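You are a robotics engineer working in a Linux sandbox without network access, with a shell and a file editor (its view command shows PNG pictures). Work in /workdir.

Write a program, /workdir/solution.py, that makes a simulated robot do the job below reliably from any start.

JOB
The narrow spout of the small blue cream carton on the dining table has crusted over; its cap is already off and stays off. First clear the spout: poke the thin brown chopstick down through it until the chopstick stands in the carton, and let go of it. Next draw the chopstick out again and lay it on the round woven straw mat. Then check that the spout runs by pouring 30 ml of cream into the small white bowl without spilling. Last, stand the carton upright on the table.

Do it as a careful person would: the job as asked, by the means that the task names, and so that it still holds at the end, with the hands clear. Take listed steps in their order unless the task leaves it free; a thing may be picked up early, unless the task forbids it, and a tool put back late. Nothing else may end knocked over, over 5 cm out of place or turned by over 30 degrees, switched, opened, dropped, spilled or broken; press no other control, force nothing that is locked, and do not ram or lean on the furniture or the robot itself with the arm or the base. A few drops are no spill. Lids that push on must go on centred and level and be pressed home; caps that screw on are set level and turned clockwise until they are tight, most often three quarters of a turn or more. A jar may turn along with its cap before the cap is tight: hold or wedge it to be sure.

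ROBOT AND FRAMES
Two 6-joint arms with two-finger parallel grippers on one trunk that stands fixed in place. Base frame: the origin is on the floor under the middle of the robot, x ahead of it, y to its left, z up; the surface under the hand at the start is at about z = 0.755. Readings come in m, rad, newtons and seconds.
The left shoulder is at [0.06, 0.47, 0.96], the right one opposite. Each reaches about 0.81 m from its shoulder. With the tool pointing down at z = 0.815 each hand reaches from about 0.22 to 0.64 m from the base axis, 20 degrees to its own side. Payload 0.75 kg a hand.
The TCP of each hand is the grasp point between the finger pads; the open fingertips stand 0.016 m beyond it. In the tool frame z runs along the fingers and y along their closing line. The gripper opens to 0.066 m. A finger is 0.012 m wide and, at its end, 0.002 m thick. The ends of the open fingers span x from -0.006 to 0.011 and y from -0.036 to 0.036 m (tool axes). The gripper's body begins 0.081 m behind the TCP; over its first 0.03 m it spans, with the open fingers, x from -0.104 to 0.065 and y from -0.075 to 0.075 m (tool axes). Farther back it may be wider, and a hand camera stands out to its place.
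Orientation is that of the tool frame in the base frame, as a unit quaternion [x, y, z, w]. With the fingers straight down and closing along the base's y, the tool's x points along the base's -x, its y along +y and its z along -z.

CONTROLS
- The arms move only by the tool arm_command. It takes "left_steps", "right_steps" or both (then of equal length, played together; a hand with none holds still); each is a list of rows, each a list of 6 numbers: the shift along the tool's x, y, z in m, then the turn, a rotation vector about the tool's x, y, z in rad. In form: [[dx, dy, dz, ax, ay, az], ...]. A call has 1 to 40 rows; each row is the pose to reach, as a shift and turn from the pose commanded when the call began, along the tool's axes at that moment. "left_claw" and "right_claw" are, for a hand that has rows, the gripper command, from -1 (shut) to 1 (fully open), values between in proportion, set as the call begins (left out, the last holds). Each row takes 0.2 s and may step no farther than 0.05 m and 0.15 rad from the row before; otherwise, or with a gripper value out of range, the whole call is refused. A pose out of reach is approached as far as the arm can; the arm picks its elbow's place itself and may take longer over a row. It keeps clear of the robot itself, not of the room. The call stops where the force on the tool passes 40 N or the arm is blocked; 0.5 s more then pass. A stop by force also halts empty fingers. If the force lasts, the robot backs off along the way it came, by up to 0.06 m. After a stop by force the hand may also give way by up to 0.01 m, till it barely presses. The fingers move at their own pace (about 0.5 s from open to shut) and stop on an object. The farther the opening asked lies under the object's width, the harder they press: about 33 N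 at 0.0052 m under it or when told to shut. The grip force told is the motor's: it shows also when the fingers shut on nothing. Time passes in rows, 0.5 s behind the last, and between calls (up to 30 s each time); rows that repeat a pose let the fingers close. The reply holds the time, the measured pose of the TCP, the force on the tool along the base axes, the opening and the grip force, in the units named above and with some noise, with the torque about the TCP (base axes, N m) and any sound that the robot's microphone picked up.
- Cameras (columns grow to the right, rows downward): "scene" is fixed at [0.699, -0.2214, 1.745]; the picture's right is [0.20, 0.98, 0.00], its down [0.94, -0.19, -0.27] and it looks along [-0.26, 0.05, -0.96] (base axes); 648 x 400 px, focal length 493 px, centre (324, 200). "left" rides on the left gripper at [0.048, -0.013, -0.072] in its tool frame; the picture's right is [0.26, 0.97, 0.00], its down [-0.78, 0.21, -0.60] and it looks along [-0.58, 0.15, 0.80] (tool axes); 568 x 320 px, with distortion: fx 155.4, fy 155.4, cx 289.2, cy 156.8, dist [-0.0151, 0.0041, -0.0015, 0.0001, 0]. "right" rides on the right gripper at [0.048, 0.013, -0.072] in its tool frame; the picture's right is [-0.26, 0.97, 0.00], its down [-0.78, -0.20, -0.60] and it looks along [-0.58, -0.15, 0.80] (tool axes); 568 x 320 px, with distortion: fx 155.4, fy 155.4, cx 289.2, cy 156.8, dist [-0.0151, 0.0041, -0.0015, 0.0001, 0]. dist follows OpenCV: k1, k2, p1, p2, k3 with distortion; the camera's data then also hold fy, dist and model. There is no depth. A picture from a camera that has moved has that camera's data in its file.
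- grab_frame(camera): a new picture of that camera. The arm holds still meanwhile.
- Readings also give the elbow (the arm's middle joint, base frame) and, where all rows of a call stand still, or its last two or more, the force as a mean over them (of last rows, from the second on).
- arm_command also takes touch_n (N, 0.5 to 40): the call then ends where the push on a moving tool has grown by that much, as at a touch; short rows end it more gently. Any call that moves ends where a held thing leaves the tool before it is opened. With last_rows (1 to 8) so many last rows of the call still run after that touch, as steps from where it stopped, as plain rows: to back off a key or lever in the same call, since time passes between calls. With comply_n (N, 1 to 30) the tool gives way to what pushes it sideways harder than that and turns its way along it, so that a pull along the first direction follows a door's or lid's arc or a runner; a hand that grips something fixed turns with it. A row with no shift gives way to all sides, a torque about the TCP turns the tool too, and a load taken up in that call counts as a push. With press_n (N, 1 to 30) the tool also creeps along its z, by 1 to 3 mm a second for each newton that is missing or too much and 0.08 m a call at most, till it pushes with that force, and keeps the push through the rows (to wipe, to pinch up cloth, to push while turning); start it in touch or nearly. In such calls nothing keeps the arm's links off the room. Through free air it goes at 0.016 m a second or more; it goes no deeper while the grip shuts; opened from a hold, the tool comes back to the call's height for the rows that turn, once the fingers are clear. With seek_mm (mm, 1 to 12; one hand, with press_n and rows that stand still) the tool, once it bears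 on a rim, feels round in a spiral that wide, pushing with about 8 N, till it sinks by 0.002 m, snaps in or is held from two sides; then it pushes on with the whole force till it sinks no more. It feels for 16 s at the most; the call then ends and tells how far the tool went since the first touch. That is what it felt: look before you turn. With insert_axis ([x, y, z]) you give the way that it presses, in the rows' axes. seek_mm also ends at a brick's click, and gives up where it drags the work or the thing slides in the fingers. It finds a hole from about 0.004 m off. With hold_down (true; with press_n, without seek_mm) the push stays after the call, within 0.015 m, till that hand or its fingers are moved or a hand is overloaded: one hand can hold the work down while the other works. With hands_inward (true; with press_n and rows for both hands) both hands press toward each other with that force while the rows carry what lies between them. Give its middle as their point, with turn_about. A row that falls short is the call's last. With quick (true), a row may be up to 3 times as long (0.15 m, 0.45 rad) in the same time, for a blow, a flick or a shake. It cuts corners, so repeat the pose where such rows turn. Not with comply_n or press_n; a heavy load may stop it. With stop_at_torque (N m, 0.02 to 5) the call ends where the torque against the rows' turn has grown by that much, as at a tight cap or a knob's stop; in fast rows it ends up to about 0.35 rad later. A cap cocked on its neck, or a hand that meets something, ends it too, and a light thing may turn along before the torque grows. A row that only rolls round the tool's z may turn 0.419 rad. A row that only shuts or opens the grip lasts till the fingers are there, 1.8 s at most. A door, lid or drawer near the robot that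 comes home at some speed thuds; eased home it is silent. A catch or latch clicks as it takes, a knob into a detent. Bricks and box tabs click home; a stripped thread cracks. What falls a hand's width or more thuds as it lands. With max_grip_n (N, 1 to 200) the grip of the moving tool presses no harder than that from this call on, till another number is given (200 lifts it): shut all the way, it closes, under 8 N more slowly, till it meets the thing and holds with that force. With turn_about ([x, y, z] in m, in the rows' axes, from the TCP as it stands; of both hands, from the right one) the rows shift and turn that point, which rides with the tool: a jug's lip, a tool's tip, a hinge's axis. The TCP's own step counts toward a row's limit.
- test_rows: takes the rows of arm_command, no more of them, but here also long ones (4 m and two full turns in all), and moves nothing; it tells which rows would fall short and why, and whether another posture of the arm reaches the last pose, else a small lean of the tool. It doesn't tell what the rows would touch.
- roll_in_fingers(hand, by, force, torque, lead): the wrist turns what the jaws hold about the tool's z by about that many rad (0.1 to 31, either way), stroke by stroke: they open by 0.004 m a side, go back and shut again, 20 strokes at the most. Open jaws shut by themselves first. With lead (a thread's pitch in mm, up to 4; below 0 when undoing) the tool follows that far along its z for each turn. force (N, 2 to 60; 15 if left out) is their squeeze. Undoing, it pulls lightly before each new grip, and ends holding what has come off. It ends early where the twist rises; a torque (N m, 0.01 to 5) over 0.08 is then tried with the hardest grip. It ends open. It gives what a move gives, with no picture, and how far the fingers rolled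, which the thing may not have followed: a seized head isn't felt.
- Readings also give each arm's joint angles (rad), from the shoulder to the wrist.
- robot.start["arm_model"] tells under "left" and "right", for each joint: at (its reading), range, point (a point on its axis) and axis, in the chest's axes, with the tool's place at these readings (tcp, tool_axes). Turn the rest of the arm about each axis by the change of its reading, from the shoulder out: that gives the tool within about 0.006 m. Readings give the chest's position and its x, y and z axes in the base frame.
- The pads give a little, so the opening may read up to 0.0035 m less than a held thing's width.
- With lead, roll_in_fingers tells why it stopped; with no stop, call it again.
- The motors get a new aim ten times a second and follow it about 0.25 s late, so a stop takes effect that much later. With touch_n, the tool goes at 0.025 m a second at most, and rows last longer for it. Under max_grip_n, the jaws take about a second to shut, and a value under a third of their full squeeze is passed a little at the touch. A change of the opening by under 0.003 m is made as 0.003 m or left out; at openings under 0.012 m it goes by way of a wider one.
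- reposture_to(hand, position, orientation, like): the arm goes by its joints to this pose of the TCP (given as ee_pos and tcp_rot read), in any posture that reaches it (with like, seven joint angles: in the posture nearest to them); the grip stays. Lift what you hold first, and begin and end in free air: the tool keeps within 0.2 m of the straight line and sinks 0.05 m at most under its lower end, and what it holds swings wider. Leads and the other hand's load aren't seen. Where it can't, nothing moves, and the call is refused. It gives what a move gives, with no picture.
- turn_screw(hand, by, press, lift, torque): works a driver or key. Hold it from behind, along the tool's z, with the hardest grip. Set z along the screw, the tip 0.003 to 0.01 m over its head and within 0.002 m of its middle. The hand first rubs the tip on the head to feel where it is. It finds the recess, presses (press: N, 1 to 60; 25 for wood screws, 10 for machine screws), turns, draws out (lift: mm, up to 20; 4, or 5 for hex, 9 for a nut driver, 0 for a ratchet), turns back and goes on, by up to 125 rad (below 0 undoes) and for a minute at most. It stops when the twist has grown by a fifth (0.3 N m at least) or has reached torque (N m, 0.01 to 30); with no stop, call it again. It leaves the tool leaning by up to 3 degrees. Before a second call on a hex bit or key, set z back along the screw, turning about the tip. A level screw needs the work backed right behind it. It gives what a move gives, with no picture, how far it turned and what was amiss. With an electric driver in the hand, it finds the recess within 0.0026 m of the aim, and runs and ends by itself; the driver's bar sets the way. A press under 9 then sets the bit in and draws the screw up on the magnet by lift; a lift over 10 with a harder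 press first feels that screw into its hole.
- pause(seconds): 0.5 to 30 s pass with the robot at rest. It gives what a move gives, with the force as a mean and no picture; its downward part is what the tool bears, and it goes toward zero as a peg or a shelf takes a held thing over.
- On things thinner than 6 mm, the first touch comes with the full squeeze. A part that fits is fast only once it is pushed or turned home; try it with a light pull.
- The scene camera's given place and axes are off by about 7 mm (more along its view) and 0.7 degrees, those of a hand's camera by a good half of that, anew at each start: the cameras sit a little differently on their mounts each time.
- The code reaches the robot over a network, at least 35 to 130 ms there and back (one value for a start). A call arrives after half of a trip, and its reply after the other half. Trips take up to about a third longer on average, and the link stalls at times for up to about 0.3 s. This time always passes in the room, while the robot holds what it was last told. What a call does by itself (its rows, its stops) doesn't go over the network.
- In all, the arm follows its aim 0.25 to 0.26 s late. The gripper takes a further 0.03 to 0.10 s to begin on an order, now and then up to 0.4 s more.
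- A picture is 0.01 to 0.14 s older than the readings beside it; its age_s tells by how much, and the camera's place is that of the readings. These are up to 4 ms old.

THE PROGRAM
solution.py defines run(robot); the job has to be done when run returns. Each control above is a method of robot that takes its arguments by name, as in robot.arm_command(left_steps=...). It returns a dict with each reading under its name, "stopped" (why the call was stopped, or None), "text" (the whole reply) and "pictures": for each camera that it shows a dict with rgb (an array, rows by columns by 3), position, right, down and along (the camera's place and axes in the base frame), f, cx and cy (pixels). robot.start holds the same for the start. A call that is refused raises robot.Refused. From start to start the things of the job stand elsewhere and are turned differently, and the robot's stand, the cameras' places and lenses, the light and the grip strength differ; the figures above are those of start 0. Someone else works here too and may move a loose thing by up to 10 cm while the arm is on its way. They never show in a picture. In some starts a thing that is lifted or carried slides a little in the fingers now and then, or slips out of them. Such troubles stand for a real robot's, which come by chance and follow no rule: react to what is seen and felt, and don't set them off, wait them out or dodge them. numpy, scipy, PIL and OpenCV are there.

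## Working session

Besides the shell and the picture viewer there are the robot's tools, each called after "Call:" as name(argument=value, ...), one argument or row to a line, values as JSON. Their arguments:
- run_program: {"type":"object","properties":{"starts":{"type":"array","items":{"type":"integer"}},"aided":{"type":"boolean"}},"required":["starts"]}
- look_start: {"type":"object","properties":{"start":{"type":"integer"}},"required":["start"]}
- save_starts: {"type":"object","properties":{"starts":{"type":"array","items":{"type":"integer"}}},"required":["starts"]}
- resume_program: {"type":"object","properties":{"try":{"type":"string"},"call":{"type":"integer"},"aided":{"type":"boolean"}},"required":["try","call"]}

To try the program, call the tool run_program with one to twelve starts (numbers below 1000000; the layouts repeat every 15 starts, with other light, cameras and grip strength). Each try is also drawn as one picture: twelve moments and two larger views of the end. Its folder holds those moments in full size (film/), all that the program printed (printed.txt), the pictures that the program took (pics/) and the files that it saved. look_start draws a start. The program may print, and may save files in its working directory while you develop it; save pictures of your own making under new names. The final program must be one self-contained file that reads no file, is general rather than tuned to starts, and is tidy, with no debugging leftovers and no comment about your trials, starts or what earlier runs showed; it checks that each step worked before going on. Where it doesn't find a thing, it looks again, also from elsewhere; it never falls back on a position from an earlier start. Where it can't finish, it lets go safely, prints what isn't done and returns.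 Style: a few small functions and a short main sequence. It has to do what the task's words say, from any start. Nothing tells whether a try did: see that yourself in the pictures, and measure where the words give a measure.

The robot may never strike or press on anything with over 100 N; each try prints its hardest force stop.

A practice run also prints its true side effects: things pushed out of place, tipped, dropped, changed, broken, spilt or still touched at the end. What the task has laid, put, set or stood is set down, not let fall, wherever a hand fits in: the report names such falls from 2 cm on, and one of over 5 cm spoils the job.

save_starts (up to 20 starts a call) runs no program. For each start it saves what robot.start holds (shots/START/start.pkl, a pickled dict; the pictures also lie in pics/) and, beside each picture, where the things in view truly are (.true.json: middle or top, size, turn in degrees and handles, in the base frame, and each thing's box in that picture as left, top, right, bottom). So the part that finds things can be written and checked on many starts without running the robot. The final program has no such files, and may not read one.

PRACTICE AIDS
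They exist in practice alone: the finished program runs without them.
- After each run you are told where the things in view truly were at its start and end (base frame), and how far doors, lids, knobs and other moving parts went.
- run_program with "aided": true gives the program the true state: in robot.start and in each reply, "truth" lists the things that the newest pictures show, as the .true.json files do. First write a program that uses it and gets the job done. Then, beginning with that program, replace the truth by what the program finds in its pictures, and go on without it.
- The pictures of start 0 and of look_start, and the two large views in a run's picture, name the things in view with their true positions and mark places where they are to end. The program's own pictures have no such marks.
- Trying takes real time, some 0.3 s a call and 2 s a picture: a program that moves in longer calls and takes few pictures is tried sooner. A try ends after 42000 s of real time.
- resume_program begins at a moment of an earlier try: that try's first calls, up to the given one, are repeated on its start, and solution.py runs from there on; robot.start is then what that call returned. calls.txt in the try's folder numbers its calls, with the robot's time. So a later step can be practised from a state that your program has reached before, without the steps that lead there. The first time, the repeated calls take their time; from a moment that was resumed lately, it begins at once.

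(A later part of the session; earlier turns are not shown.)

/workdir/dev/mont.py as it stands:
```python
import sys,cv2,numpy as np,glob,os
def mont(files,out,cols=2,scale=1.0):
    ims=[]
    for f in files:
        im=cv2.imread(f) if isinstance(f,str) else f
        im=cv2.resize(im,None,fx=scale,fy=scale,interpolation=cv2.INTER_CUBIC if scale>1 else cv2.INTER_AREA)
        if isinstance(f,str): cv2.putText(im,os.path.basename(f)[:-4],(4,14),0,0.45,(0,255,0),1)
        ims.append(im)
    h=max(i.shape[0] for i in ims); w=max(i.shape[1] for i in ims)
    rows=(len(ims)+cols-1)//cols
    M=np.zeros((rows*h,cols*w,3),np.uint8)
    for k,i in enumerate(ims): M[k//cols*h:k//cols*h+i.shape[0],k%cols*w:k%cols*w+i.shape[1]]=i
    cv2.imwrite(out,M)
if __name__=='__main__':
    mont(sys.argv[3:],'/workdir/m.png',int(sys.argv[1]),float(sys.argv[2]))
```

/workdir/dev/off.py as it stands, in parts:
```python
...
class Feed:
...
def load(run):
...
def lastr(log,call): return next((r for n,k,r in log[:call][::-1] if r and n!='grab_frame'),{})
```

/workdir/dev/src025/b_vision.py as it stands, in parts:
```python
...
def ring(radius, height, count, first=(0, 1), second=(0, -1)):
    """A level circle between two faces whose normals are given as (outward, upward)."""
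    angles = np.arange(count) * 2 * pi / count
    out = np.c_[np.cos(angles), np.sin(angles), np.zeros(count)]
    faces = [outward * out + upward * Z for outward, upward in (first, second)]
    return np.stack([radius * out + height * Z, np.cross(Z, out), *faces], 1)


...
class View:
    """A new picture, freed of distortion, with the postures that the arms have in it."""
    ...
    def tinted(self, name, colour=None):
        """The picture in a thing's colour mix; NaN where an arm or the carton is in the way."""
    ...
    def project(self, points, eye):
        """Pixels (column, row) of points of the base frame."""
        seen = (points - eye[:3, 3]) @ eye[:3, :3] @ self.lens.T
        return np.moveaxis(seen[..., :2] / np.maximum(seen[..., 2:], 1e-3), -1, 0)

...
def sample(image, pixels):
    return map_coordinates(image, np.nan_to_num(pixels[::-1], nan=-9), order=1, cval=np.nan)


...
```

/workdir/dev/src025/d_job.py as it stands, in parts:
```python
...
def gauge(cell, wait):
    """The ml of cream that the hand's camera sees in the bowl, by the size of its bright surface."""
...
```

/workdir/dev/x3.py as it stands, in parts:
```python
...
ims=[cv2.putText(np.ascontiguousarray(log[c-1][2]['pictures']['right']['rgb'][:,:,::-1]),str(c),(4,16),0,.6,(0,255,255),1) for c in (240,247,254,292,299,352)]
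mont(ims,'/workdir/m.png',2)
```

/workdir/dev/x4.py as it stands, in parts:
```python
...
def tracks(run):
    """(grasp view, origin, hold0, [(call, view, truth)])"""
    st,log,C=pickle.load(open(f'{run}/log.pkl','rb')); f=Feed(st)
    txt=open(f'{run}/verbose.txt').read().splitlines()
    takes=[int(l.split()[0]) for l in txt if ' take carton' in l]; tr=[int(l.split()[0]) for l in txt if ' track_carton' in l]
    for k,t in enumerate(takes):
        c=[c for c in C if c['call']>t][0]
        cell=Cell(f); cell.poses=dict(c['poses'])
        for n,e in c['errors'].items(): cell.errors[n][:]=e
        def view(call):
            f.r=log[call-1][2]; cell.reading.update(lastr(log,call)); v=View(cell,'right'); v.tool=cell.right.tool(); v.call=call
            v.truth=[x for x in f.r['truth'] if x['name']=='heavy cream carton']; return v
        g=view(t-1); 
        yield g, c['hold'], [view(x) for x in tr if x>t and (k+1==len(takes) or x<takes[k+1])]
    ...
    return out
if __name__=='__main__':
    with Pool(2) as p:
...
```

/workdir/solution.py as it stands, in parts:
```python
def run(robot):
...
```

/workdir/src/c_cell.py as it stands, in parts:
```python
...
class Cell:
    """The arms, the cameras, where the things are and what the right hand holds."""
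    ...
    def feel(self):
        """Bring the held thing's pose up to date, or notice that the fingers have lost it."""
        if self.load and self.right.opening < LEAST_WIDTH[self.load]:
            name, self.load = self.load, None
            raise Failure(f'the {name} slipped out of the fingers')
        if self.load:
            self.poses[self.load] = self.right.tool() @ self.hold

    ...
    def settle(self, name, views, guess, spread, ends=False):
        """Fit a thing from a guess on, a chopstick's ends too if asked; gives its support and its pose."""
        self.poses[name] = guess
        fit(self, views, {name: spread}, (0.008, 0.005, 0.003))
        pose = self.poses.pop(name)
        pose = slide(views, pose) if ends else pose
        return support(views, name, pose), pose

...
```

```bash
cd /workdir; awk '$1>=95 && $1<=150' runs/026_start48/verbose.txt | cut -c1-170; awk '$1>=325' runs/026_start76/verbose.txt | cut -c1-170;  awk '$1>=325' runs/026_start59/verbose.txt | cut -c1-170; for r in runs/026_*; do echo -n "${r: -2}: "; grep " tip to" $r/verbose.txt | tail -7 | awk '{printf "%s:%s ", $4, $8}'; echo; done
```

```text
96 settle stick 0.37 [ 0.4286 -0.3219  0.7581] z [0.36 0.93 0.  ] err [3. 1. 0.] tilt 0
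96 settle stick 0.37 [ 0.4286 -0.3219  0.758 ] z [0.36 0.93 0.  ] err [3. 1. 0.] tilt 0
100 settle stick 0.40 [ 0.4289 -0.3221  0.7581] z [0.36 0.93 0.  ] err [3. 1. 0.] tilt 0
100 settle stick 0.40 [ 0.4289 -0.3221  0.7581] z [0.36 0.93 0.  ] err [3. 1. 0.] tilt 0
104 settle stick 0.43 [ 0.4287 -0.322   0.758 ] z [0.36 0.93 0.  ] err [3. 1. 0.] tilt 0
104 settle stick 0.43 [ 0.4287 -0.322   0.758 ] z [0.36 0.93 0.  ] err [3. 1. 0.] tilt 0
106 choose right cost 0.00 q [ 0.5   0.43  1.5   0.02  1.24 -0.69]
111 settle stick 0.34 [ 0.4287 -0.3263  0.758 ] z [0.33 0.94 0.  ] err [ 3. -3.  0.] tilt 0
111 settle stick 0.27 [ 0.4329 -0.3142  0.758 ] z [0.34 0.94 0.  ] err [7. 9. 0.] tilt 0
111 choose right cost 0.00 q [ 0.5   0.42  1.52  0.02  1.23 -0.72]
118 settle stick -0.14 [ 0.4154 -0.364   0.758 ] z [0.33 0.94 0.  ] err [ 42. -38.   0.] tilt 113
118 settle stick 0.28 [ 0.3732 -0.328   0.7581] z [0.35 0.94 0.  ] err [ 0. -2.  0.] tilt 113
118 FAILURE poke_spout the stick has been moved
126 settle stick 0.40 [ 0.3756 -0.3246  0.758 ] z [0.36 0.93 0.  ] err [3. 1. 0.] tilt 113
126 settle stick 0.40 [ 0.3759 -0.3237  0.758 ] z [0.36 0.93 0.  ] err [3. 2. 0.] tilt 113
130 settle stick 0.40 [ 0.3755 -0.3246  0.758 ] z [0.36 0.93 0.  ] err [3. 1. 0.] tilt 113
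130 settle stick 0.42 [ 0.3759 -0.3237  0.758 ] z [0.36 0.93 0.  ] err [3. 2. 0.] tilt 113
134 settle stick 0.44 [ 0.3753 -0.3267  0.7581] z [0.36 0.93 0.  ] err [ 2. -1.  0.] tilt 113
134 settle stick 0.43 [ 0.375  -0.3276  0.7581] z [0.36 0.93 0.  ] err [ 2. -2.  0.] tilt 113
138 settle stick 0.46 [ 0.3755 -0.3267  0.7581] z [0.35 0.93 0.  ] err [ 2. -1.  0.] tilt 113
138 settle stick 0.46 [ 0.3751 -0.3276  0.7581] z [0.35 0.94 0.  ] err [ 2. -2.  0.] tilt 113
140 choose right cost 0.00 q [ 0.21 -0.06  2.2   0.02  1.02  2.15]
145 settle stick 0.48 [ 0.376  -0.3248  0.758 ] z [0.35 0.94 0.  ] err [ 3.  1. -0.] tilt 113
145 settle stick 0.48 [ 0.3756 -0.3257  0.758 ] z [0.35 0.94 0.  ] err [ 3.  0. -0.] tilt 113
145 choose right cost 0.00 q [ 0.21 -0.06  2.2   0.02  1.03  2.15]
327 tip to 84.4 is 84.8 ml 21.8 t 454
331 tip to 92.3 is 92.5 ml 31.8 t 458
334 tip to 85.3 is 85.2 ml 30.2 t 464
337 tip to 66.0 is 65.9 ml 30.8 t 469
338 pour_cream DONE t 473
340 track_carton hold [-0.0952  0.      0.026 ] [ 0.9617  0.     -0.2742] err [ 5. -2.  1.] tilt 0
340 choose right cost 0.29 q [-0.03  0.96  1.01  1.47  1.06  1.22]
343 track_carton hold [-0.0952  0.      0.026 ] [ 0.9617  0.     -0.2742] err [ 4. -2.  1.] tilt 1
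343 choose right cost 0.19 q [0.05 0.31 2.35 2.39 0.94 0.31]
354 settle carton 0.75 [ 0.4993 -0.2228  0.7557] z [-0.01  0.01  1.  ] err [ 6. -3.  1.] tilt 0
354 settle carton 0.76 [ 0.4988 -0.2224  0.755 ] z [0. 0. 1.] err [ 6. -3.  1.] tilt 0
355 stand_carton DONE t 499
cpu 55.5544523 calls 355
327 tip to 90.0 is 89.7 ml 8.0 t 448
330 tip to 90.0 is 90.0 ml 9.2 t 450
333 tip to 90.0 is 90.3 ml 11.0 t 452
336 tip to 90.0 is 90.0 ml 11.8 t 455
339 tip to 83.0 is 83.1 ml 22.5 t 460
343 tip to 90.8 is 90.8 ml 26.8 t 465
346 tip to 83.8 is 84.1 ml 25.0 t 470
350 tip to 91.3 is 91.8 ml 32.5 t 474
353 tip to 84.3 is 84.5 ml 30.5 t 480
356 tip to 66.0 is 65.4 ml 29.0 t 485
357 pour_cream DONE t 489
359 track_carton hold [-0.096  -0.      0.0267] [ 0.9638  0.     -0.2665] err [ 5. -0. -0.] tilt 0
359 choose right cost 0.05 q [ 0.4   0.57  1.86  0.49 -0.63  2.77]
362 track_carton hold [-0.0966 -0.      0.0263] [ 0.9638  0.     -0.2665] err [ 4. -0.  0.] tilt 1
362 choose right cost 0.02 q [ 0.68  0.46  2.05  0.77 -0.79  2.67]
371 settle carton 0.73 [ 0.536  -0.1777  0.7552] z [0. 0. 1.] err [4. 0. 1.] tilt 0
371 settle carton 0.73 [ 0.5364 -0.1775  0.755 ] z [0. 0. 1.] err [4. 1. 1.] tilt 0
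372 stand_carton DONE t 512
cpu 59.028405693 calls 372
45: 88.5:10.5 81.5:17.8 89.8:24.5 82.8:22.2 90.6:30.8 83.6:29.8 66.0:28.5 
48: 90.0:18.8 83.0:16.2 91.4:26.2 84.4:26.0 91.8:34.8 84.8:34.2 66.0:34.2 
50: 91.5:20.5 84.5:18.8 92.7:28.2 85.7:26.5 93.0:33.0 86.0:31.2 66.0:30.5 
55: 87.0:0.0 88.5:0.0 90.0:6.8 90.0:10.2 90.0:31.5 83.0:21.0 66.0:19.0 
57: 76.5:0.0 78.0:0.0 79.5:0.0 81.0:0.0 82.5:0.0 84.0:0.0 85.5:0.0 
58: 91.0:24.8 84.0:22.0 91.8:29.0 84.8:26.2 92.2:35.8 85.2:34.8 66.0:34.2 
59: 90.0:11.8 83.0:22.5 90.8:26.8 83.8:25.0 91.3:32.5 84.3:30.5 66.0:29.0 
60: 90.0:12.5 83.0:24.0 90.6:29.2 83.6:25.8 91.0:34.5 84.0:31.5 66.0:29.2 
62: 90.0:3.8 91.5:11.8 91.5:17.2 91.5:18.0 91.5:29.5 84.5:29.5 66.0:28.0 
63: 88.5:3.8 90.0:8.2 90.0:12.8 90.0:15.8 90.0:17.2 83.0:27.8 66.0:25.0 
70: 90.0:10.8 83.0:20.5 91.0:25.0 84.0:23.0 91.7:33.2 84.7:29.5 66.0:28.5 
76: 90.0:10.5 83.0:16.5 91.4:23.5 84.4:21.8 92.3:31.8 85.3:30.2 66.0:30.8 
```

```bash
cd /workdir/dev; export OMP_NUM_THREADS=1 OPENBLAS_NUM_THREADS=1; cat > g1.py <<'E'
from off import *
def gauges(run):
    st,log,C=pickle.load(open(f'{run}/log.pkl','rb')); f=Feed(st)
    for l in open(f'{run}/verbose.txt'):
        if ' tip to' not in l: continue
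        w=l.split(); call=int(w[0]); c=[c for c in C if c['call']<call][-1]
        cell=Cell(f); cell.poses=dict(c['poses']); cell.load,cell.hold=c['load'],c['hold']
        for n,e in c['errors'].items(): cell.errors[n][:]=e
        f.r=log[call-1][2]; cell.reading.update(lastr(log,call)); v=View(cell,'right'); v.call=call; v.t=cell.reading['t']; v.tilt=float(w[3]); v.ml=float(w[7])
        if cell.load!='carton': continue
        cell.feel(); yield cell,v
def curve(cell,view):
    seen, bowl = cell.settle('bowl', [view], cell.poses['bowl'], np.array([0.01, 0.01, 0.002, 0, 0, 0]))
    volumes, spokes = np.arange(2, 80, 0.25), ring(1, 0, 72)[:, 0]
    heights, radii = (np.interp(volumes, POOL[:, 0], column)[:, None, None] for column in POOL.T[1:])
    image = view.tinted('bowl', (0.33, 0.33, 0.33))
    inside, outside = (sample(image, view.project(bowl[:3, 3] + heights * Z + (radii + step) * spokes, view.eye())) for step in (-0.0006, 0.0006))
    edge = np.nansum(np.clip(inside - outside, -8, 8), 1) / (np.isfinite(inside - outside).sum(1) + 10)
    return bowl,volumes,gaussian_filter1d(edge, 3),inside-outside
def pic(cell,v,size=300):
    bowl,vol,edge,_=curve(cell,v); ml=vol[edge.argmax()]
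    rim=v.project(bowl[:3,3]+ring(.0452,BOWL_RIM,40)[:,0],v.eye()); c=(rim.min(1)+rim.max(1))/2; h=(rim.max(1)-rim.min(1)).max()/2+4; S=size/(2*h)
    M=np.array([[S,0,size/2-S*c[0]],[0,S,size/2-S*c[1]]]); g=v.rgb[:,:,::-1]; m=np.percentile(cv2.getRectSubPix(g.copy(),(int(h),int(h)),tuple(map(float,c))),[2,99.5])
    im=np.clip((cv2.warpAffine(g,M,(size,size),flags=cv2.INTER_CUBIC)-m[0]+20)*255/(m[1]-m[0]+25),0,255).astype(np.uint8)
    for p in v.project(bowl[:3,3]+ring(np.interp(ml,POOL[:,0],POOL[:,2]),np.interp(ml,POOL[:,0],POOL[:,1]),16)[:,0],v.eye()).T: cv2.circle(im,tuple((M@[*p,1]).astype(int)),1,(0,0,255),-1)
    cv2.polylines(im,[np.c_[vol*size/60,size-10-edge*12].astype(np.int32)],False,(255,0,0),1)
    cv2.putText(im,f'{v.call} {v.tilt:.0f} {ml:.1f} e{edge.max():.1f}',(4,14),0,.5,(0,160,0),2); return im
if __name__=='__main__':
    ims=[]
    for a in sys.argv[1:]:
        r,*k=a.split(':'); G=list(gauges(f'/workdir/runs/{r[:3]}_start{r[4:]}')); lo=int(k[0]) if k else -4
        ims+=[pic(*g) for g in G[lo:][:4]]
    mont(ims,'/workdir/m.png',4)
E
python g1.py 026_55 026_63 026_59:-7 026_60:-7
```

```text
(no output)
```

View /workdir/m.png

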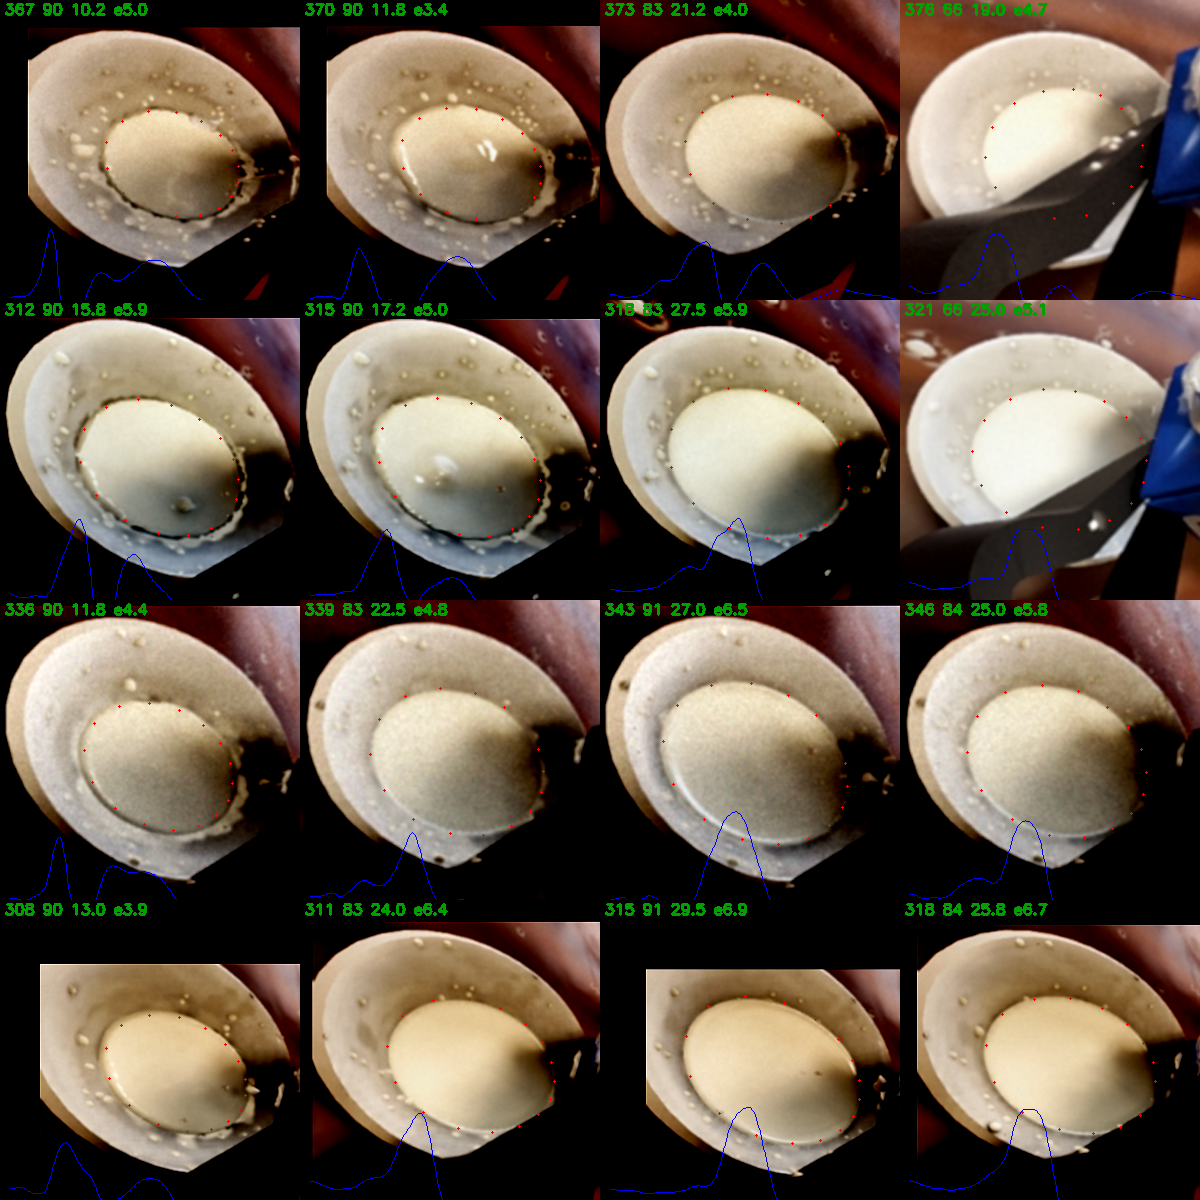

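```bash
cd /workdir; for r in runs/02[346]_*; do echo -n "${r: -11}: "; grep " tip to" $r/verbose.txt | awk '$8>0 || s {s=1; printf "%s(%s):%s ", $4, $6, $8}'; echo; done; cd dev; export OMP_NUM_THREADS=1 OPENBLAS_NUM_THREADS=1; cat > g2.py <<'E'
from g1 import *
from multiprocessing import Pool
def one(run):
    out=[]
    for cell,v in gauges(run):
        bowl,vol,edge,d=curve(cell,v); out.append(dict(call=v.call,tilt=v.tilt,t=v.t,ml=v.ml,d=np.float32(d)))
    return run[-11:],out
if __name__=='__main__':
    with Pool(2) as p: pickle.dump(dict(p.map(one,sorted(glob.glob('/workdir/runs/02[346]_*')))),open('/tmp/gauge.pkl','wb'))
E
timeout 550 python g2.py
```

```text
023_start32: 90.0(89.9):10.5 90.0(89.8):12.0 90.0(90.2):18.0 90.0(89.9):22.2 83.0(83.1):32.5 66.0(66.3):32.2 
023_start35: 87.0(87.3):2.0 88.5(88.2):5.5 88.5(88.3):7.5 88.5(88.2):9.0 88.5(88.8):10.5 81.5(81.6):18.8 89.7(89.6):24.5 82.7(82.7):23.5 90.3(90.2):30.2 83.3(83.2):28.8 66.0(65.9):26.0 
023_start41: 88.5(88.4):6.0 88.5(88.5):9.5 88.5(88.5):10.8 88.5(88.6):15.5 81.5(81.5):18.0 89.8(89.8):26.8 82.8(82.8):24.5 90.3(89.9):30.2 83.3(83.7):27.2 90.6(89.0):26.5 83.6(83.8):27.5 90.9(90.8):33.8 83.9(84.0):34.0 66.0(65.7):32.0 
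023_start42: 88.5(88.4):10.0 88.5(88.5):12.2 88.5(88.5):15.8 88.5(88.5):16.2 81.5(81.4):24.8 89.0(89.3):30.8 82.0(81.8):28.5 66.0(66.0):28.0 
023_start43: 88.5(88.1):6.5 88.5(89.0):10.2 88.5(88.1):11.0 88.5(88.6):11.8 81.5(81.2):22.0 89.3(89.5):29.2 82.3(82.4):24.8 89.7(89.7):30.8 82.7(82.5):27.5 90.0(89.4):32.2 83.0(83.7):29.5 66.0(65.9):29.8 
023_start44: 90.0(90.0):7.2 90.0(90.0):9.8 90.0(90.0):0.0 90.0(89.9):12.5 83.0(82.9):19.2 91.1(91.0):25.5 84.1(84.4):19.5 91.9(91.2):29.8 84.9(84.6):29.0 66.0(65.8):26.5 
023_start45: 
023_start46: 82.5(82.4):2.0 84.0(84.2):0.0 85.5(85.4):10.2 85.5(85.3):0.0 85.5(85.2):16.0 85.5(85.6):25.2 78.5(78.6):30.2 66.0(66.1):30.0 
023_start47: 85.5(85.7):5.8 85.5(85.6):0.0 85.5(85.3):6.5 85.5(85.8):7.0 78.5(78.3):6.8 87.9(88.0):7.8 87.9(87.7):10.5 87.9(88.0):11.2 80.9(81.2):22.5 88.7(88.6):24.8 81.7(81.5):24.5 89.3(89.2):32.8 82.3(82.6):30.8 66.0(65.3):31.0 
023_start48: 88.5(88.3):7.8 88.5(88.4):4.0 88.5(88.4):4.5 88.5(88.7):6.8 81.5(82.0):11.8 90.4(90.0):18.8 83.4(83.8):16.0 91.9(91.4):27.2 84.9(85.0):25.5 92.3(92.3):36.0 85.3(85.8):36.0 66.0(65.5):35.5 
023_start49: 88.5(88.7):4.2 88.5(88.7):6.2 88.5(88.8):8.5 88.5(88.4):10.2 81.5(81.4):16.2 89.9(90.1):24.0 82.9(82.9):22.0 90.8(90.5):28.0 83.8(84.1):24.5 91.3(91.2):31.0 84.3(84.5):28.8 66.0(66.2):29.2 
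023_start53: 67.5(67.4):2.0 69.0(68.8):2.0 70.5(70.8):0.0 72.0(71.8):0.0 73.5(73.7):0.0 75.0(74.8):0.0 76.5(76.7):0.0 78.0(77.9):0.0 79.5(79.3):0.0 81.0(81.0):0.0 82.5(82.4):0.0 84.0(84.0):0.0 85.5(85.7):0.0 87.0(87.2):0.0 88.5(88.4):6.0 88.5(88.4):7.2 88.5(88.8):9.0 88.5(88.3):9.8 81.5(81.4):16.2 89.9(89.5):22.2 82.9(83.1):22.2 90.7(90.9):32.0 83.7(83.8):30.0 66.0(65.6):30.2 
024_start41: 91.5(91.2):8.2 91.5(92.0):12.5 91.5(91.5):13.5 91.5(91.4):15.0 84.5(84.5):23.8 92.2(92.2):27.0 85.2(85.5):27.2 92.4(92.4):30.0 85.4(85.8):27.8 92.7(92.7):34.0 85.7(85.6):28.0 66.0(65.9):29.5 
024_start45: 87.0(87.4):3.2 88.5(87.9):7.2 88.5(89.0):11.2 88.5(88.3):12.0 88.5(88.8):12.0 81.5(81.7):22.5 89.3(89.4):26.5 82.3(82.5):25.0 89.8(89.8):29.8 82.8(83.4):28.0 90.0(90.4):32.5 83.0(83.0):31.0 66.0(66.2):29.2 
024_start46: 88.5(88.5):2.0 90.0(89.7):0.0 91.5(91.6):18.5 91.5(91.4):0.0 91.5(91.6):26.8 84.5(84.5):30.8 66.0(65.7):30.8 
024_start47: 88.5(88.8):2.0 90.0(89.7):6.5 90.0(90.0):10.0 90.0(90.0):11.8 90.0(90.0):20.2 83.0(83.3):20.8 91.0(90.8):26.0 84.0(84.3):23.5 91.6(91.9):32.0 84.6(84.8):31.0 66.0(65.7):31.0 
024_start48: 93.0(92.8):3.8 94.5(94.6):10.5 94.5(94.5):13.2 94.5(94.4):14.8 94.5(94.4):18.0 87.5(88.0):27.5 94.8(95.1):31.8 87.8(87.6):28.5 66.0(66.0):27.0 
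024_start50: 
024_start51: 88.5(88.8):6.5 88.5(88.7):8.2 88.5(88.0):10.2 88.5(88.6):11.2 81.5(81.7):19.8 89.6(89.4):26.5 82.6(82.8):24.0 90.2(90.1):30.2 83.2(83.2):27.8 90.4(90.9):34.8 83.4(83.6):34.8 66.0(65.9):34.8 
024_start52: 87.0(87.0):2.0 88.5(88.5):6.8 88.5(88.5):7.8 88.5(88.5):10.5 88.5(88.5):10.0 81.5(81.3):18.0 89.8(90.0):26.0 82.8(82.7):24.2 90.3(90.6):32.5 83.3(83.3):31.8 66.0(65.6):31.5 
024_start53: 67.5(67.7):2.0 69.0(68.8):0.0 70.5(70.7):0.0 72.0(72.1):0.0 73.5(73.6):0.0 75.0(75.1):0.0 76.5(75.9):0.0 78.0(78.6):0.0 79.5(79.5):0.0 81.0(80.6):0.0 82.5(83.1):0.0 84.0(83.6):0.0 85.5(85.8):0.0 87.0(86.9):0.0 88.5(88.5):0.0 90.0(90.0):4.5 90.0(90.0):7.0 90.0(90.0):8.5 90.0(90.0):9.5 83.0(83.0):16.0 91.5(91.3):21.5 84.5(84.5):19.5 92.6(92.8):31.5 85.6(85.4):29.5 66.0(66.2):30.0 
024_start54: 87.0(87.1):2.0 88.5(88.6):0.0 90.0(90.1):8.2 90.0(90.1):11.0 90.0(90.3):15.5 90.0(89.9):14.5 83.0(83.0):24.5 90.6(90.6):29.5 83.6(83.6):25.2 90.9(91.0):31.8 83.9(84.2):29.0 66.0(65.6):28.2 
024_start55: 
024_start56: 90.0(90.2):9.2 90.0(90.2):11.2 90.0(90.3):15.8 90.0(89.6):22.8 83.0(83.2):18.8 91.1(91.3):29.2 84.1(83.9):25.0 91.5(91.4):33.0 84.5(84.8):28.8 66.0(66.1):28.8 
026_start45: 88.5(88.6):6.2 88.5(88.6):7.8 88.5(88.2):9.8 88.5(88.5):10.5 81.5(81.8):17.8 89.8(89.8):24.5 82.8(83.2):22.2 90.6(90.4):30.8 83.6(83.8):29.8 66.0(66.0):28.5 
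026_start48: 88.5(88.4):6.8 88.5(88.5):2.0 88.5(88.5):4.0 88.5(88.6):4.8 81.5(81.8):10.5 90.0(89.9):15.0 90.0(89.9):18.8 83.0(83.7):16.2 91.4(91.7):26.2 84.4(84.8):26.0 91.8(92.2):34.8 84.8(85.1):34.2 66.0(66.0):34.2 
026_start50: 90.0(90.0):8.2 90.0(90.0):4.2 90.0(90.0):5.0 90.0(90.1):7.0 83.0(82.8):12.2 91.5(91.7):20.5 84.5(84.6):18.8 92.7(92.8):28.2 85.7(85.7):26.5 93.0(93.1):33.0 86.0(86.5):31.2 66.0(65.6):30.5 
026_start55: 90.0(90.1):6.8 90.0(90.0):10.2 90.0(89.9):31.5 83.0(82.9):21.0 66.0(66.2):19.0 
026_start57: 
026_start58: 90.0(89.8):4.8 90.0(89.9):7.0 90.0(89.9):9.2 90.0(90.6):10.8 83.0(82.7):20.2 91.0(90.7):24.8 84.0(84.2):22.0 91.8(91.8):29.0 84.8(85.2):26.2 92.2(92.5):35.8 85.2(85.1):34.8 66.0(65.8):34.2 
026_start59: 90.0(89.7):8.0 90.0(90.0):9.2 90.0(90.3):11.0 90.0(90.0):11.8 83.0(83.1):22.5 90.8(90.8):26.8 83.8(84.1):25.0 91.3(91.8):32.5 84.3(84.5):30.5 66.0(65.4):29.0 
026_start60: 88.5(88.6):3.8 90.0(89.8):7.8 90.0(89.9):11.0 90.0(90.2):11.5 90.0(90.3):12.5 83.0(83.2):24.0 90.6(90.7):29.2 83.6(83.6):25.8 91.0(91.4):34.5 84.0(84.2):31.5 66.0(66.0):29.2 
026_start62: 90.0(89.7):3.8 91.5(91.7):11.8 91.5(91.7):17.2 91.5(91.7):18.0 91.5(91.2):29.5 84.5(84.8):29.5 66.0(66.0):28.0 
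026_start63: 88.5(88.6):3.8 90.0(89.7):8.2 90.0(90.1):12.8 90.0(90.1):15.8 90.0(90.0):17.2 83.0(83.2):27.8 66.0(66.0):25.0 
026_start70: 90.0(90.2):6.5 90.0(90.1):8.0 90.0(90.0):10.8 90.0(89.9):10.8 83.0(83.0):20.5 91.0(90.9):25.0 84.0(83.8):23.0 91.7(92.4):33.2 84.7(84.6):29.5 66.0(66.0):28.5 
026_start76: 90.0(89.8):4.8 90.0(90.2):7.0 90.0(90.0):8.5 90.0(90.0):10.5 83.0(83.1):16.5 91.4(91.2):23.5 84.4(84.8):21.8 92.3(92.5):31.8 85.3(85.2):30.2 66.0(65.9):30.8 
```

```bash
cd /workdir/dev; ls -la /tmp/gauge.pkl; export OMP_NUM_THREADS=1 OPENBLAS_NUM_THREADS=1; cat > g3.py <<'E'
import pickle, numpy as np
from scipy.ndimage import gaussian_filter1d
G=pickle.load(open('/tmp/gauge.pkl','rb')); vol=np.arange(2,80,.25)
def curve(d): return gaussian_filter1d(np.nansum(np.clip(d,-8,8),1)/(np.isfinite(d).sum(1)+10),3)
for run,L in G.items():
    s=''
    for g in L:
        e=curve(g['d']); pk=[i for i in range(1,len(e)-1) if e[i]>=e[i-1] and e[i]>e[i+1] and e[i]>1.8]; pk=sorted(pk,key=lambda i:-e[i])[:2]
        if pk or s: s+=' %.0f:'%g['tilt']+'/'.join('%.0f(%.1f)'%(vol[i],e[i]) for i in pk)
    print(run[2]+run[-2:],s)
E
python g3.py
```

```text
-rw-r--r-- 1 agent agent 74753670 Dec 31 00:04 /tmp/gauge.pkl
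332  88:4(2.4)/9(2.1) 90:10(4.1) 90:12(4.4)/27(2.5) 90:18(5.1)/29(3.6) 90:22(4.6) 83:32(6.0)/22(3.1) 66:32(6.0)/23(2.8)
335  87:8(2.4) 88:6(3.9)/14(3.7) 88:8(4.5)/15(2.4) 88:9(3.7) 88:10(5.4) 82:19(3.9)/32(2.0) 90:24(5.4) 83:24(4.3) 90:30(6.5) 83:29(5.1) 66:26(4.9)
341  88:6(3.0) 88:9(2.9) 88:11(3.2) 88:12(3.2)/16(2.9) 82:18(4.9) 90:27(3.7) 83:24(6.5) 90:30(4.0) 83:27(6.8)/20(2.0) 91:26(3.1) 84:27(6.8) 91:34(2.9) 84:34(6.2)/25(4.0) 66:32(5.7)
342  88:10(4.5)/21(1.9) 88:12(4.1)/20(2.2) 88:16(6.6) 88:16(5.4) 82:25(5.0) 89:31(6.8) 82:28(5.8)/20(2.4) 66:28(5.9)/20(2.3)
343  88:6(4.4) 88:10(3.6)/24(1.9) 88:11(3.9) 88:12(3.5) 82:22(4.8) 89:29(6.6) 82:25(5.8) 90:31(6.8) 83:28(6.6)/20(1.8) 90:32(6.3)/28(4.7) 83:30(6.4)/21(2.6) 66:30(6.2)/21(2.0)
344  90:8(3.8) 90:10(3.7) 90:10(2.5)/16(2.0) 90:12(2.6)/16(2.0) 83:19(4.5) 91:26(4.2) 84:23(5.9) 92:30(2.8) 85:29(5.9) 66:26(5.6)
345 
346  84:4(2.3) 86:10(3.3) 86:18(2.3)/12(1.9) 86:16(4.9)/25(2.6) 86:25(5.4)/17(2.2) 78:30(4.1) 66:30(6.0)
347  86:6(3.3) 86:6(2.3) 86:6(3.3) 86:7(3.4) 78:7(5.6) 88:8(3.0) 88:10(3.9) 88:11(3.9)/20(2.5) 81:22(5.4) 89:25(6.1) 82:24(5.7) 89:33(6.2) 82:31(6.3)/20(1.8) 66:31(5.8)/22(2.2)
348  87:3(2.0) 88:8(3.1) 88:4(3.0) 88:4(3.5) 88:7(5.2) 82:12(4.9) 90:19(6.9) 83:16(6.7) 92:27(7.0) 85:26(6.8) 92:36(6.8) 85:36(6.4)/27(5.1) 66:34(5.9)/27(3.0)
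349  88:4(3.6) 88:6(3.4) 88:8(3.6) 88:10(4.7) 82:17(4.6) 90:24(6.6) 83:22(6.0) 91:28(6.8) 84:24(6.7) 91:31(6.7) 84:29(6.7)/20(1.9) 66:29(6.2)
353  88:6(4.6) 88:7(4.9) 88:9(5.1)/16(2.3) 88:10(3.5) 82:16(5.3) 90:22(6.5) 83:21(6.7) 91:32(5.7) 84:29(3.8)/21(1.8) 66:30(6.2)
441  88:4(2.4) 90:4(2.3) 92:8(3.6) 92:12(4.4) 92:14(5.0) 92:15(5.3) 84:22(6.2) 92:28(4.1) 85:25(6.7) 92:31(3.7) 85:28(6.7)/19(1.9) 93:34(3.3)/70(2.3) 86:32(6.7)/23(3.3) 66:30(6.1)
445  87:3(3.9) 88:7(4.5) 88:11(3.9)/18(2.7) 88:12(4.0) 88:12(4.3) 82:22(5.3) 89:26(6.2)/22(3.9) 82:25(6.3) 90:30(6.7)/25(4.8) 83:28(6.5) 90:32(6.9)/28(4.6) 83:31(6.5)/24(3.9) 66:29(5.7)
446  90:9(2.2) 92:18(3.9)/12(2.2) 92:16(2.0)/26(1.9) 92:27(3.9)/18(1.9) 84:31(4.8) 66:30(5.3)
447  90:6(3.9)/27(1.9) 90:10(4.4) 90:12(4.2) 90:20(6.4) 83:21(6.5) 91:26(6.5) 84:24(6.6) 92:32(5.4) 85:31(6.6)/22(2.6) 66:31(5.7)
448  93:4(4.0)/12(2.4) 94:10(4.1) 94:13(4.6)/30(2.7) 94:14(4.3)/30(2.2) 94:18(5.0) 88:28(6.5) 95:32(5.3) 88:28(6.5)/22(2.7) 66:28(5.9)
450 
451  88:6(4.8) 88:8(4.1)/16(2.1) 88:10(4.9) 88:11(4.3) 82:20(4.6) 90:26(6.7) 83:24(6.1) 90:31(6.5) 83:28(6.5) 90:34(6.5) 83:35(5.2)/24(3.2) 66:35(5.2)
452  88:7(5.1) 88:8(4.5) 88:10(5.4) 88:10(4.3) 82:18(6.2) 90:26(6.5)/21(3.4) 83:24(6.8) 90:32(6.1)/27(5.5) 83:32(6.8) 66:31(6.2)
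453  90:4(3.2) 90:7(4.4) 90:8(3.8) 90:10(4.4) 83:16(4.3) 92:22(5.6) 84:20(5.2) 93:31(6.0) 86:30(5.9)/22(2.3) 66:30(6.3)
454  88:3(2.4) 90:8(3.6) 90:11(3.6)/18(1.9) 90:16(5.5) 90:14(4.6) 83:24(5.9) 91:30(6.8) 84:26(6.3) 91:32(6.8) 84:29(6.3) 66:29(6.1)
455 
456  88:3(2.3) 90:9(3.5) 90:11(4.7) 90:16(3.5) 90:22(2.5) 83:21(3.5)/19(3.4) 91:29(3.0) 84:25(4.1) 92:33(3.6)/39(2.3) 84:29(4.3) 66:28(6.0)
645  88:6(3.4) 88:8(3.5) 88:10(4.0) 88:10(3.6)/28(2.0) 82:18(4.4) 90:24(6.0) 83:22(5.5) 91:31(6.9)/26(4.6) 84:30(6.6)/22(2.9) 66:28(6.1)
648  88:7(2.8) 88: 88:4(3.0) 88:5(3.9) 82:10(4.0) 90:15(6.9) 90:19(6.9) 83:16(6.8) 91:26(6.9) 84:26(6.0) 92:34(6.6) 85:34(6.0)/25(4.6) 66:34(5.9)/24(2.7)
650  90:6(3.1) 90:7(3.5) 90:7(2.7) 83:12(4.3) 92:20(3.6) 84:19(6.7) 93:28(3.2) 86:26(6.7)/19(1.8) 93:33(3.2) 86:31(6.6)/23(3.9) 66:29(5.8)
655  90:7(4.8)/28(1.9) 90:10(5.0)/31(2.5) 90:12(3.4)/31(2.8) 83:21(4.0)/32(2.2) 66:19(4.7)
657  68:2(1.9) 69: 70: 72: 74: 75: 76: 78: 80: 81: 82: 84: 86:
658  90:5(4.0)/14(2.1) 90:7(4.5) 90:9(3.7) 90:11(4.0) 83:20(4.8) 91:25(6.0) 84:22(5.2) 92:29(7.0) 85:26(6.5) 92:36(6.9) 85:35(5.1)/23(3.9) 66:34(5.6)/23(2.7)
659  88:6(2.2) 90:8(3.3) 90:9(3.4)/18(2.2) 90:11(3.7) 90:12(4.4)/22(2.0) 83:22(4.8) 91:27(6.5) 84:25(5.8) 91:33(6.1) 84:30(5.4)/20(2.5) 66:29(4.8)
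660  87:4(2.3) 88:4(4.1) 90:8(3.1) 90:11(4.7) 90:12(4.1) 90:13(3.9) 83:24(6.4) 91:30(6.9) 84:26(6.7) 91:34(6.1) 84:32(6.5) 66:30(6.2)
662  66:2(2.0) 68:3(2.1) 69:2(1.9) 70:3(1.9) 72: 74: 75: 76: 78: 80: 81: 82: 84: 86: 87: 88: 90:4(3.0) 92:12(4.3) 92:18(4.8) 92:18(4.7)/28(2.2) 92:30(5.8)/20(2.2) 84:30(5.7)/20(2.0) 66:28(6.2)
663  88:4(3.2) 90:8(3.4) 90:12(4.0)/28(2.3) 90:16(5.9)/27(2.9) 90:17(5.0) 83:28(5.9)/18(1.9) 66:25(5.1)
670  90:6(5.0)/13(1.9) 90:8(3.6)/19(3.0) 90:11(5.9) 90:11(3.9) 83:20(4.7) 91:25(7.0)/20(3.2) 84:23(6.3) 92:33(6.8) 85:30(6.6)/22(2.6) 66:28(5.7)
676  90:4(3.9) 90:7(4.6)/14(1.9) 90:8(4.5)/12(2.0) 90:10(4.3) 83:17(5.1)/4(1.8) 91:23(5.8) 84:22(5.6)/4(1.8) 92:32(5.9) 85:30(6.3)/22(2.1) 66:31(6.1)/22(2.0)
```

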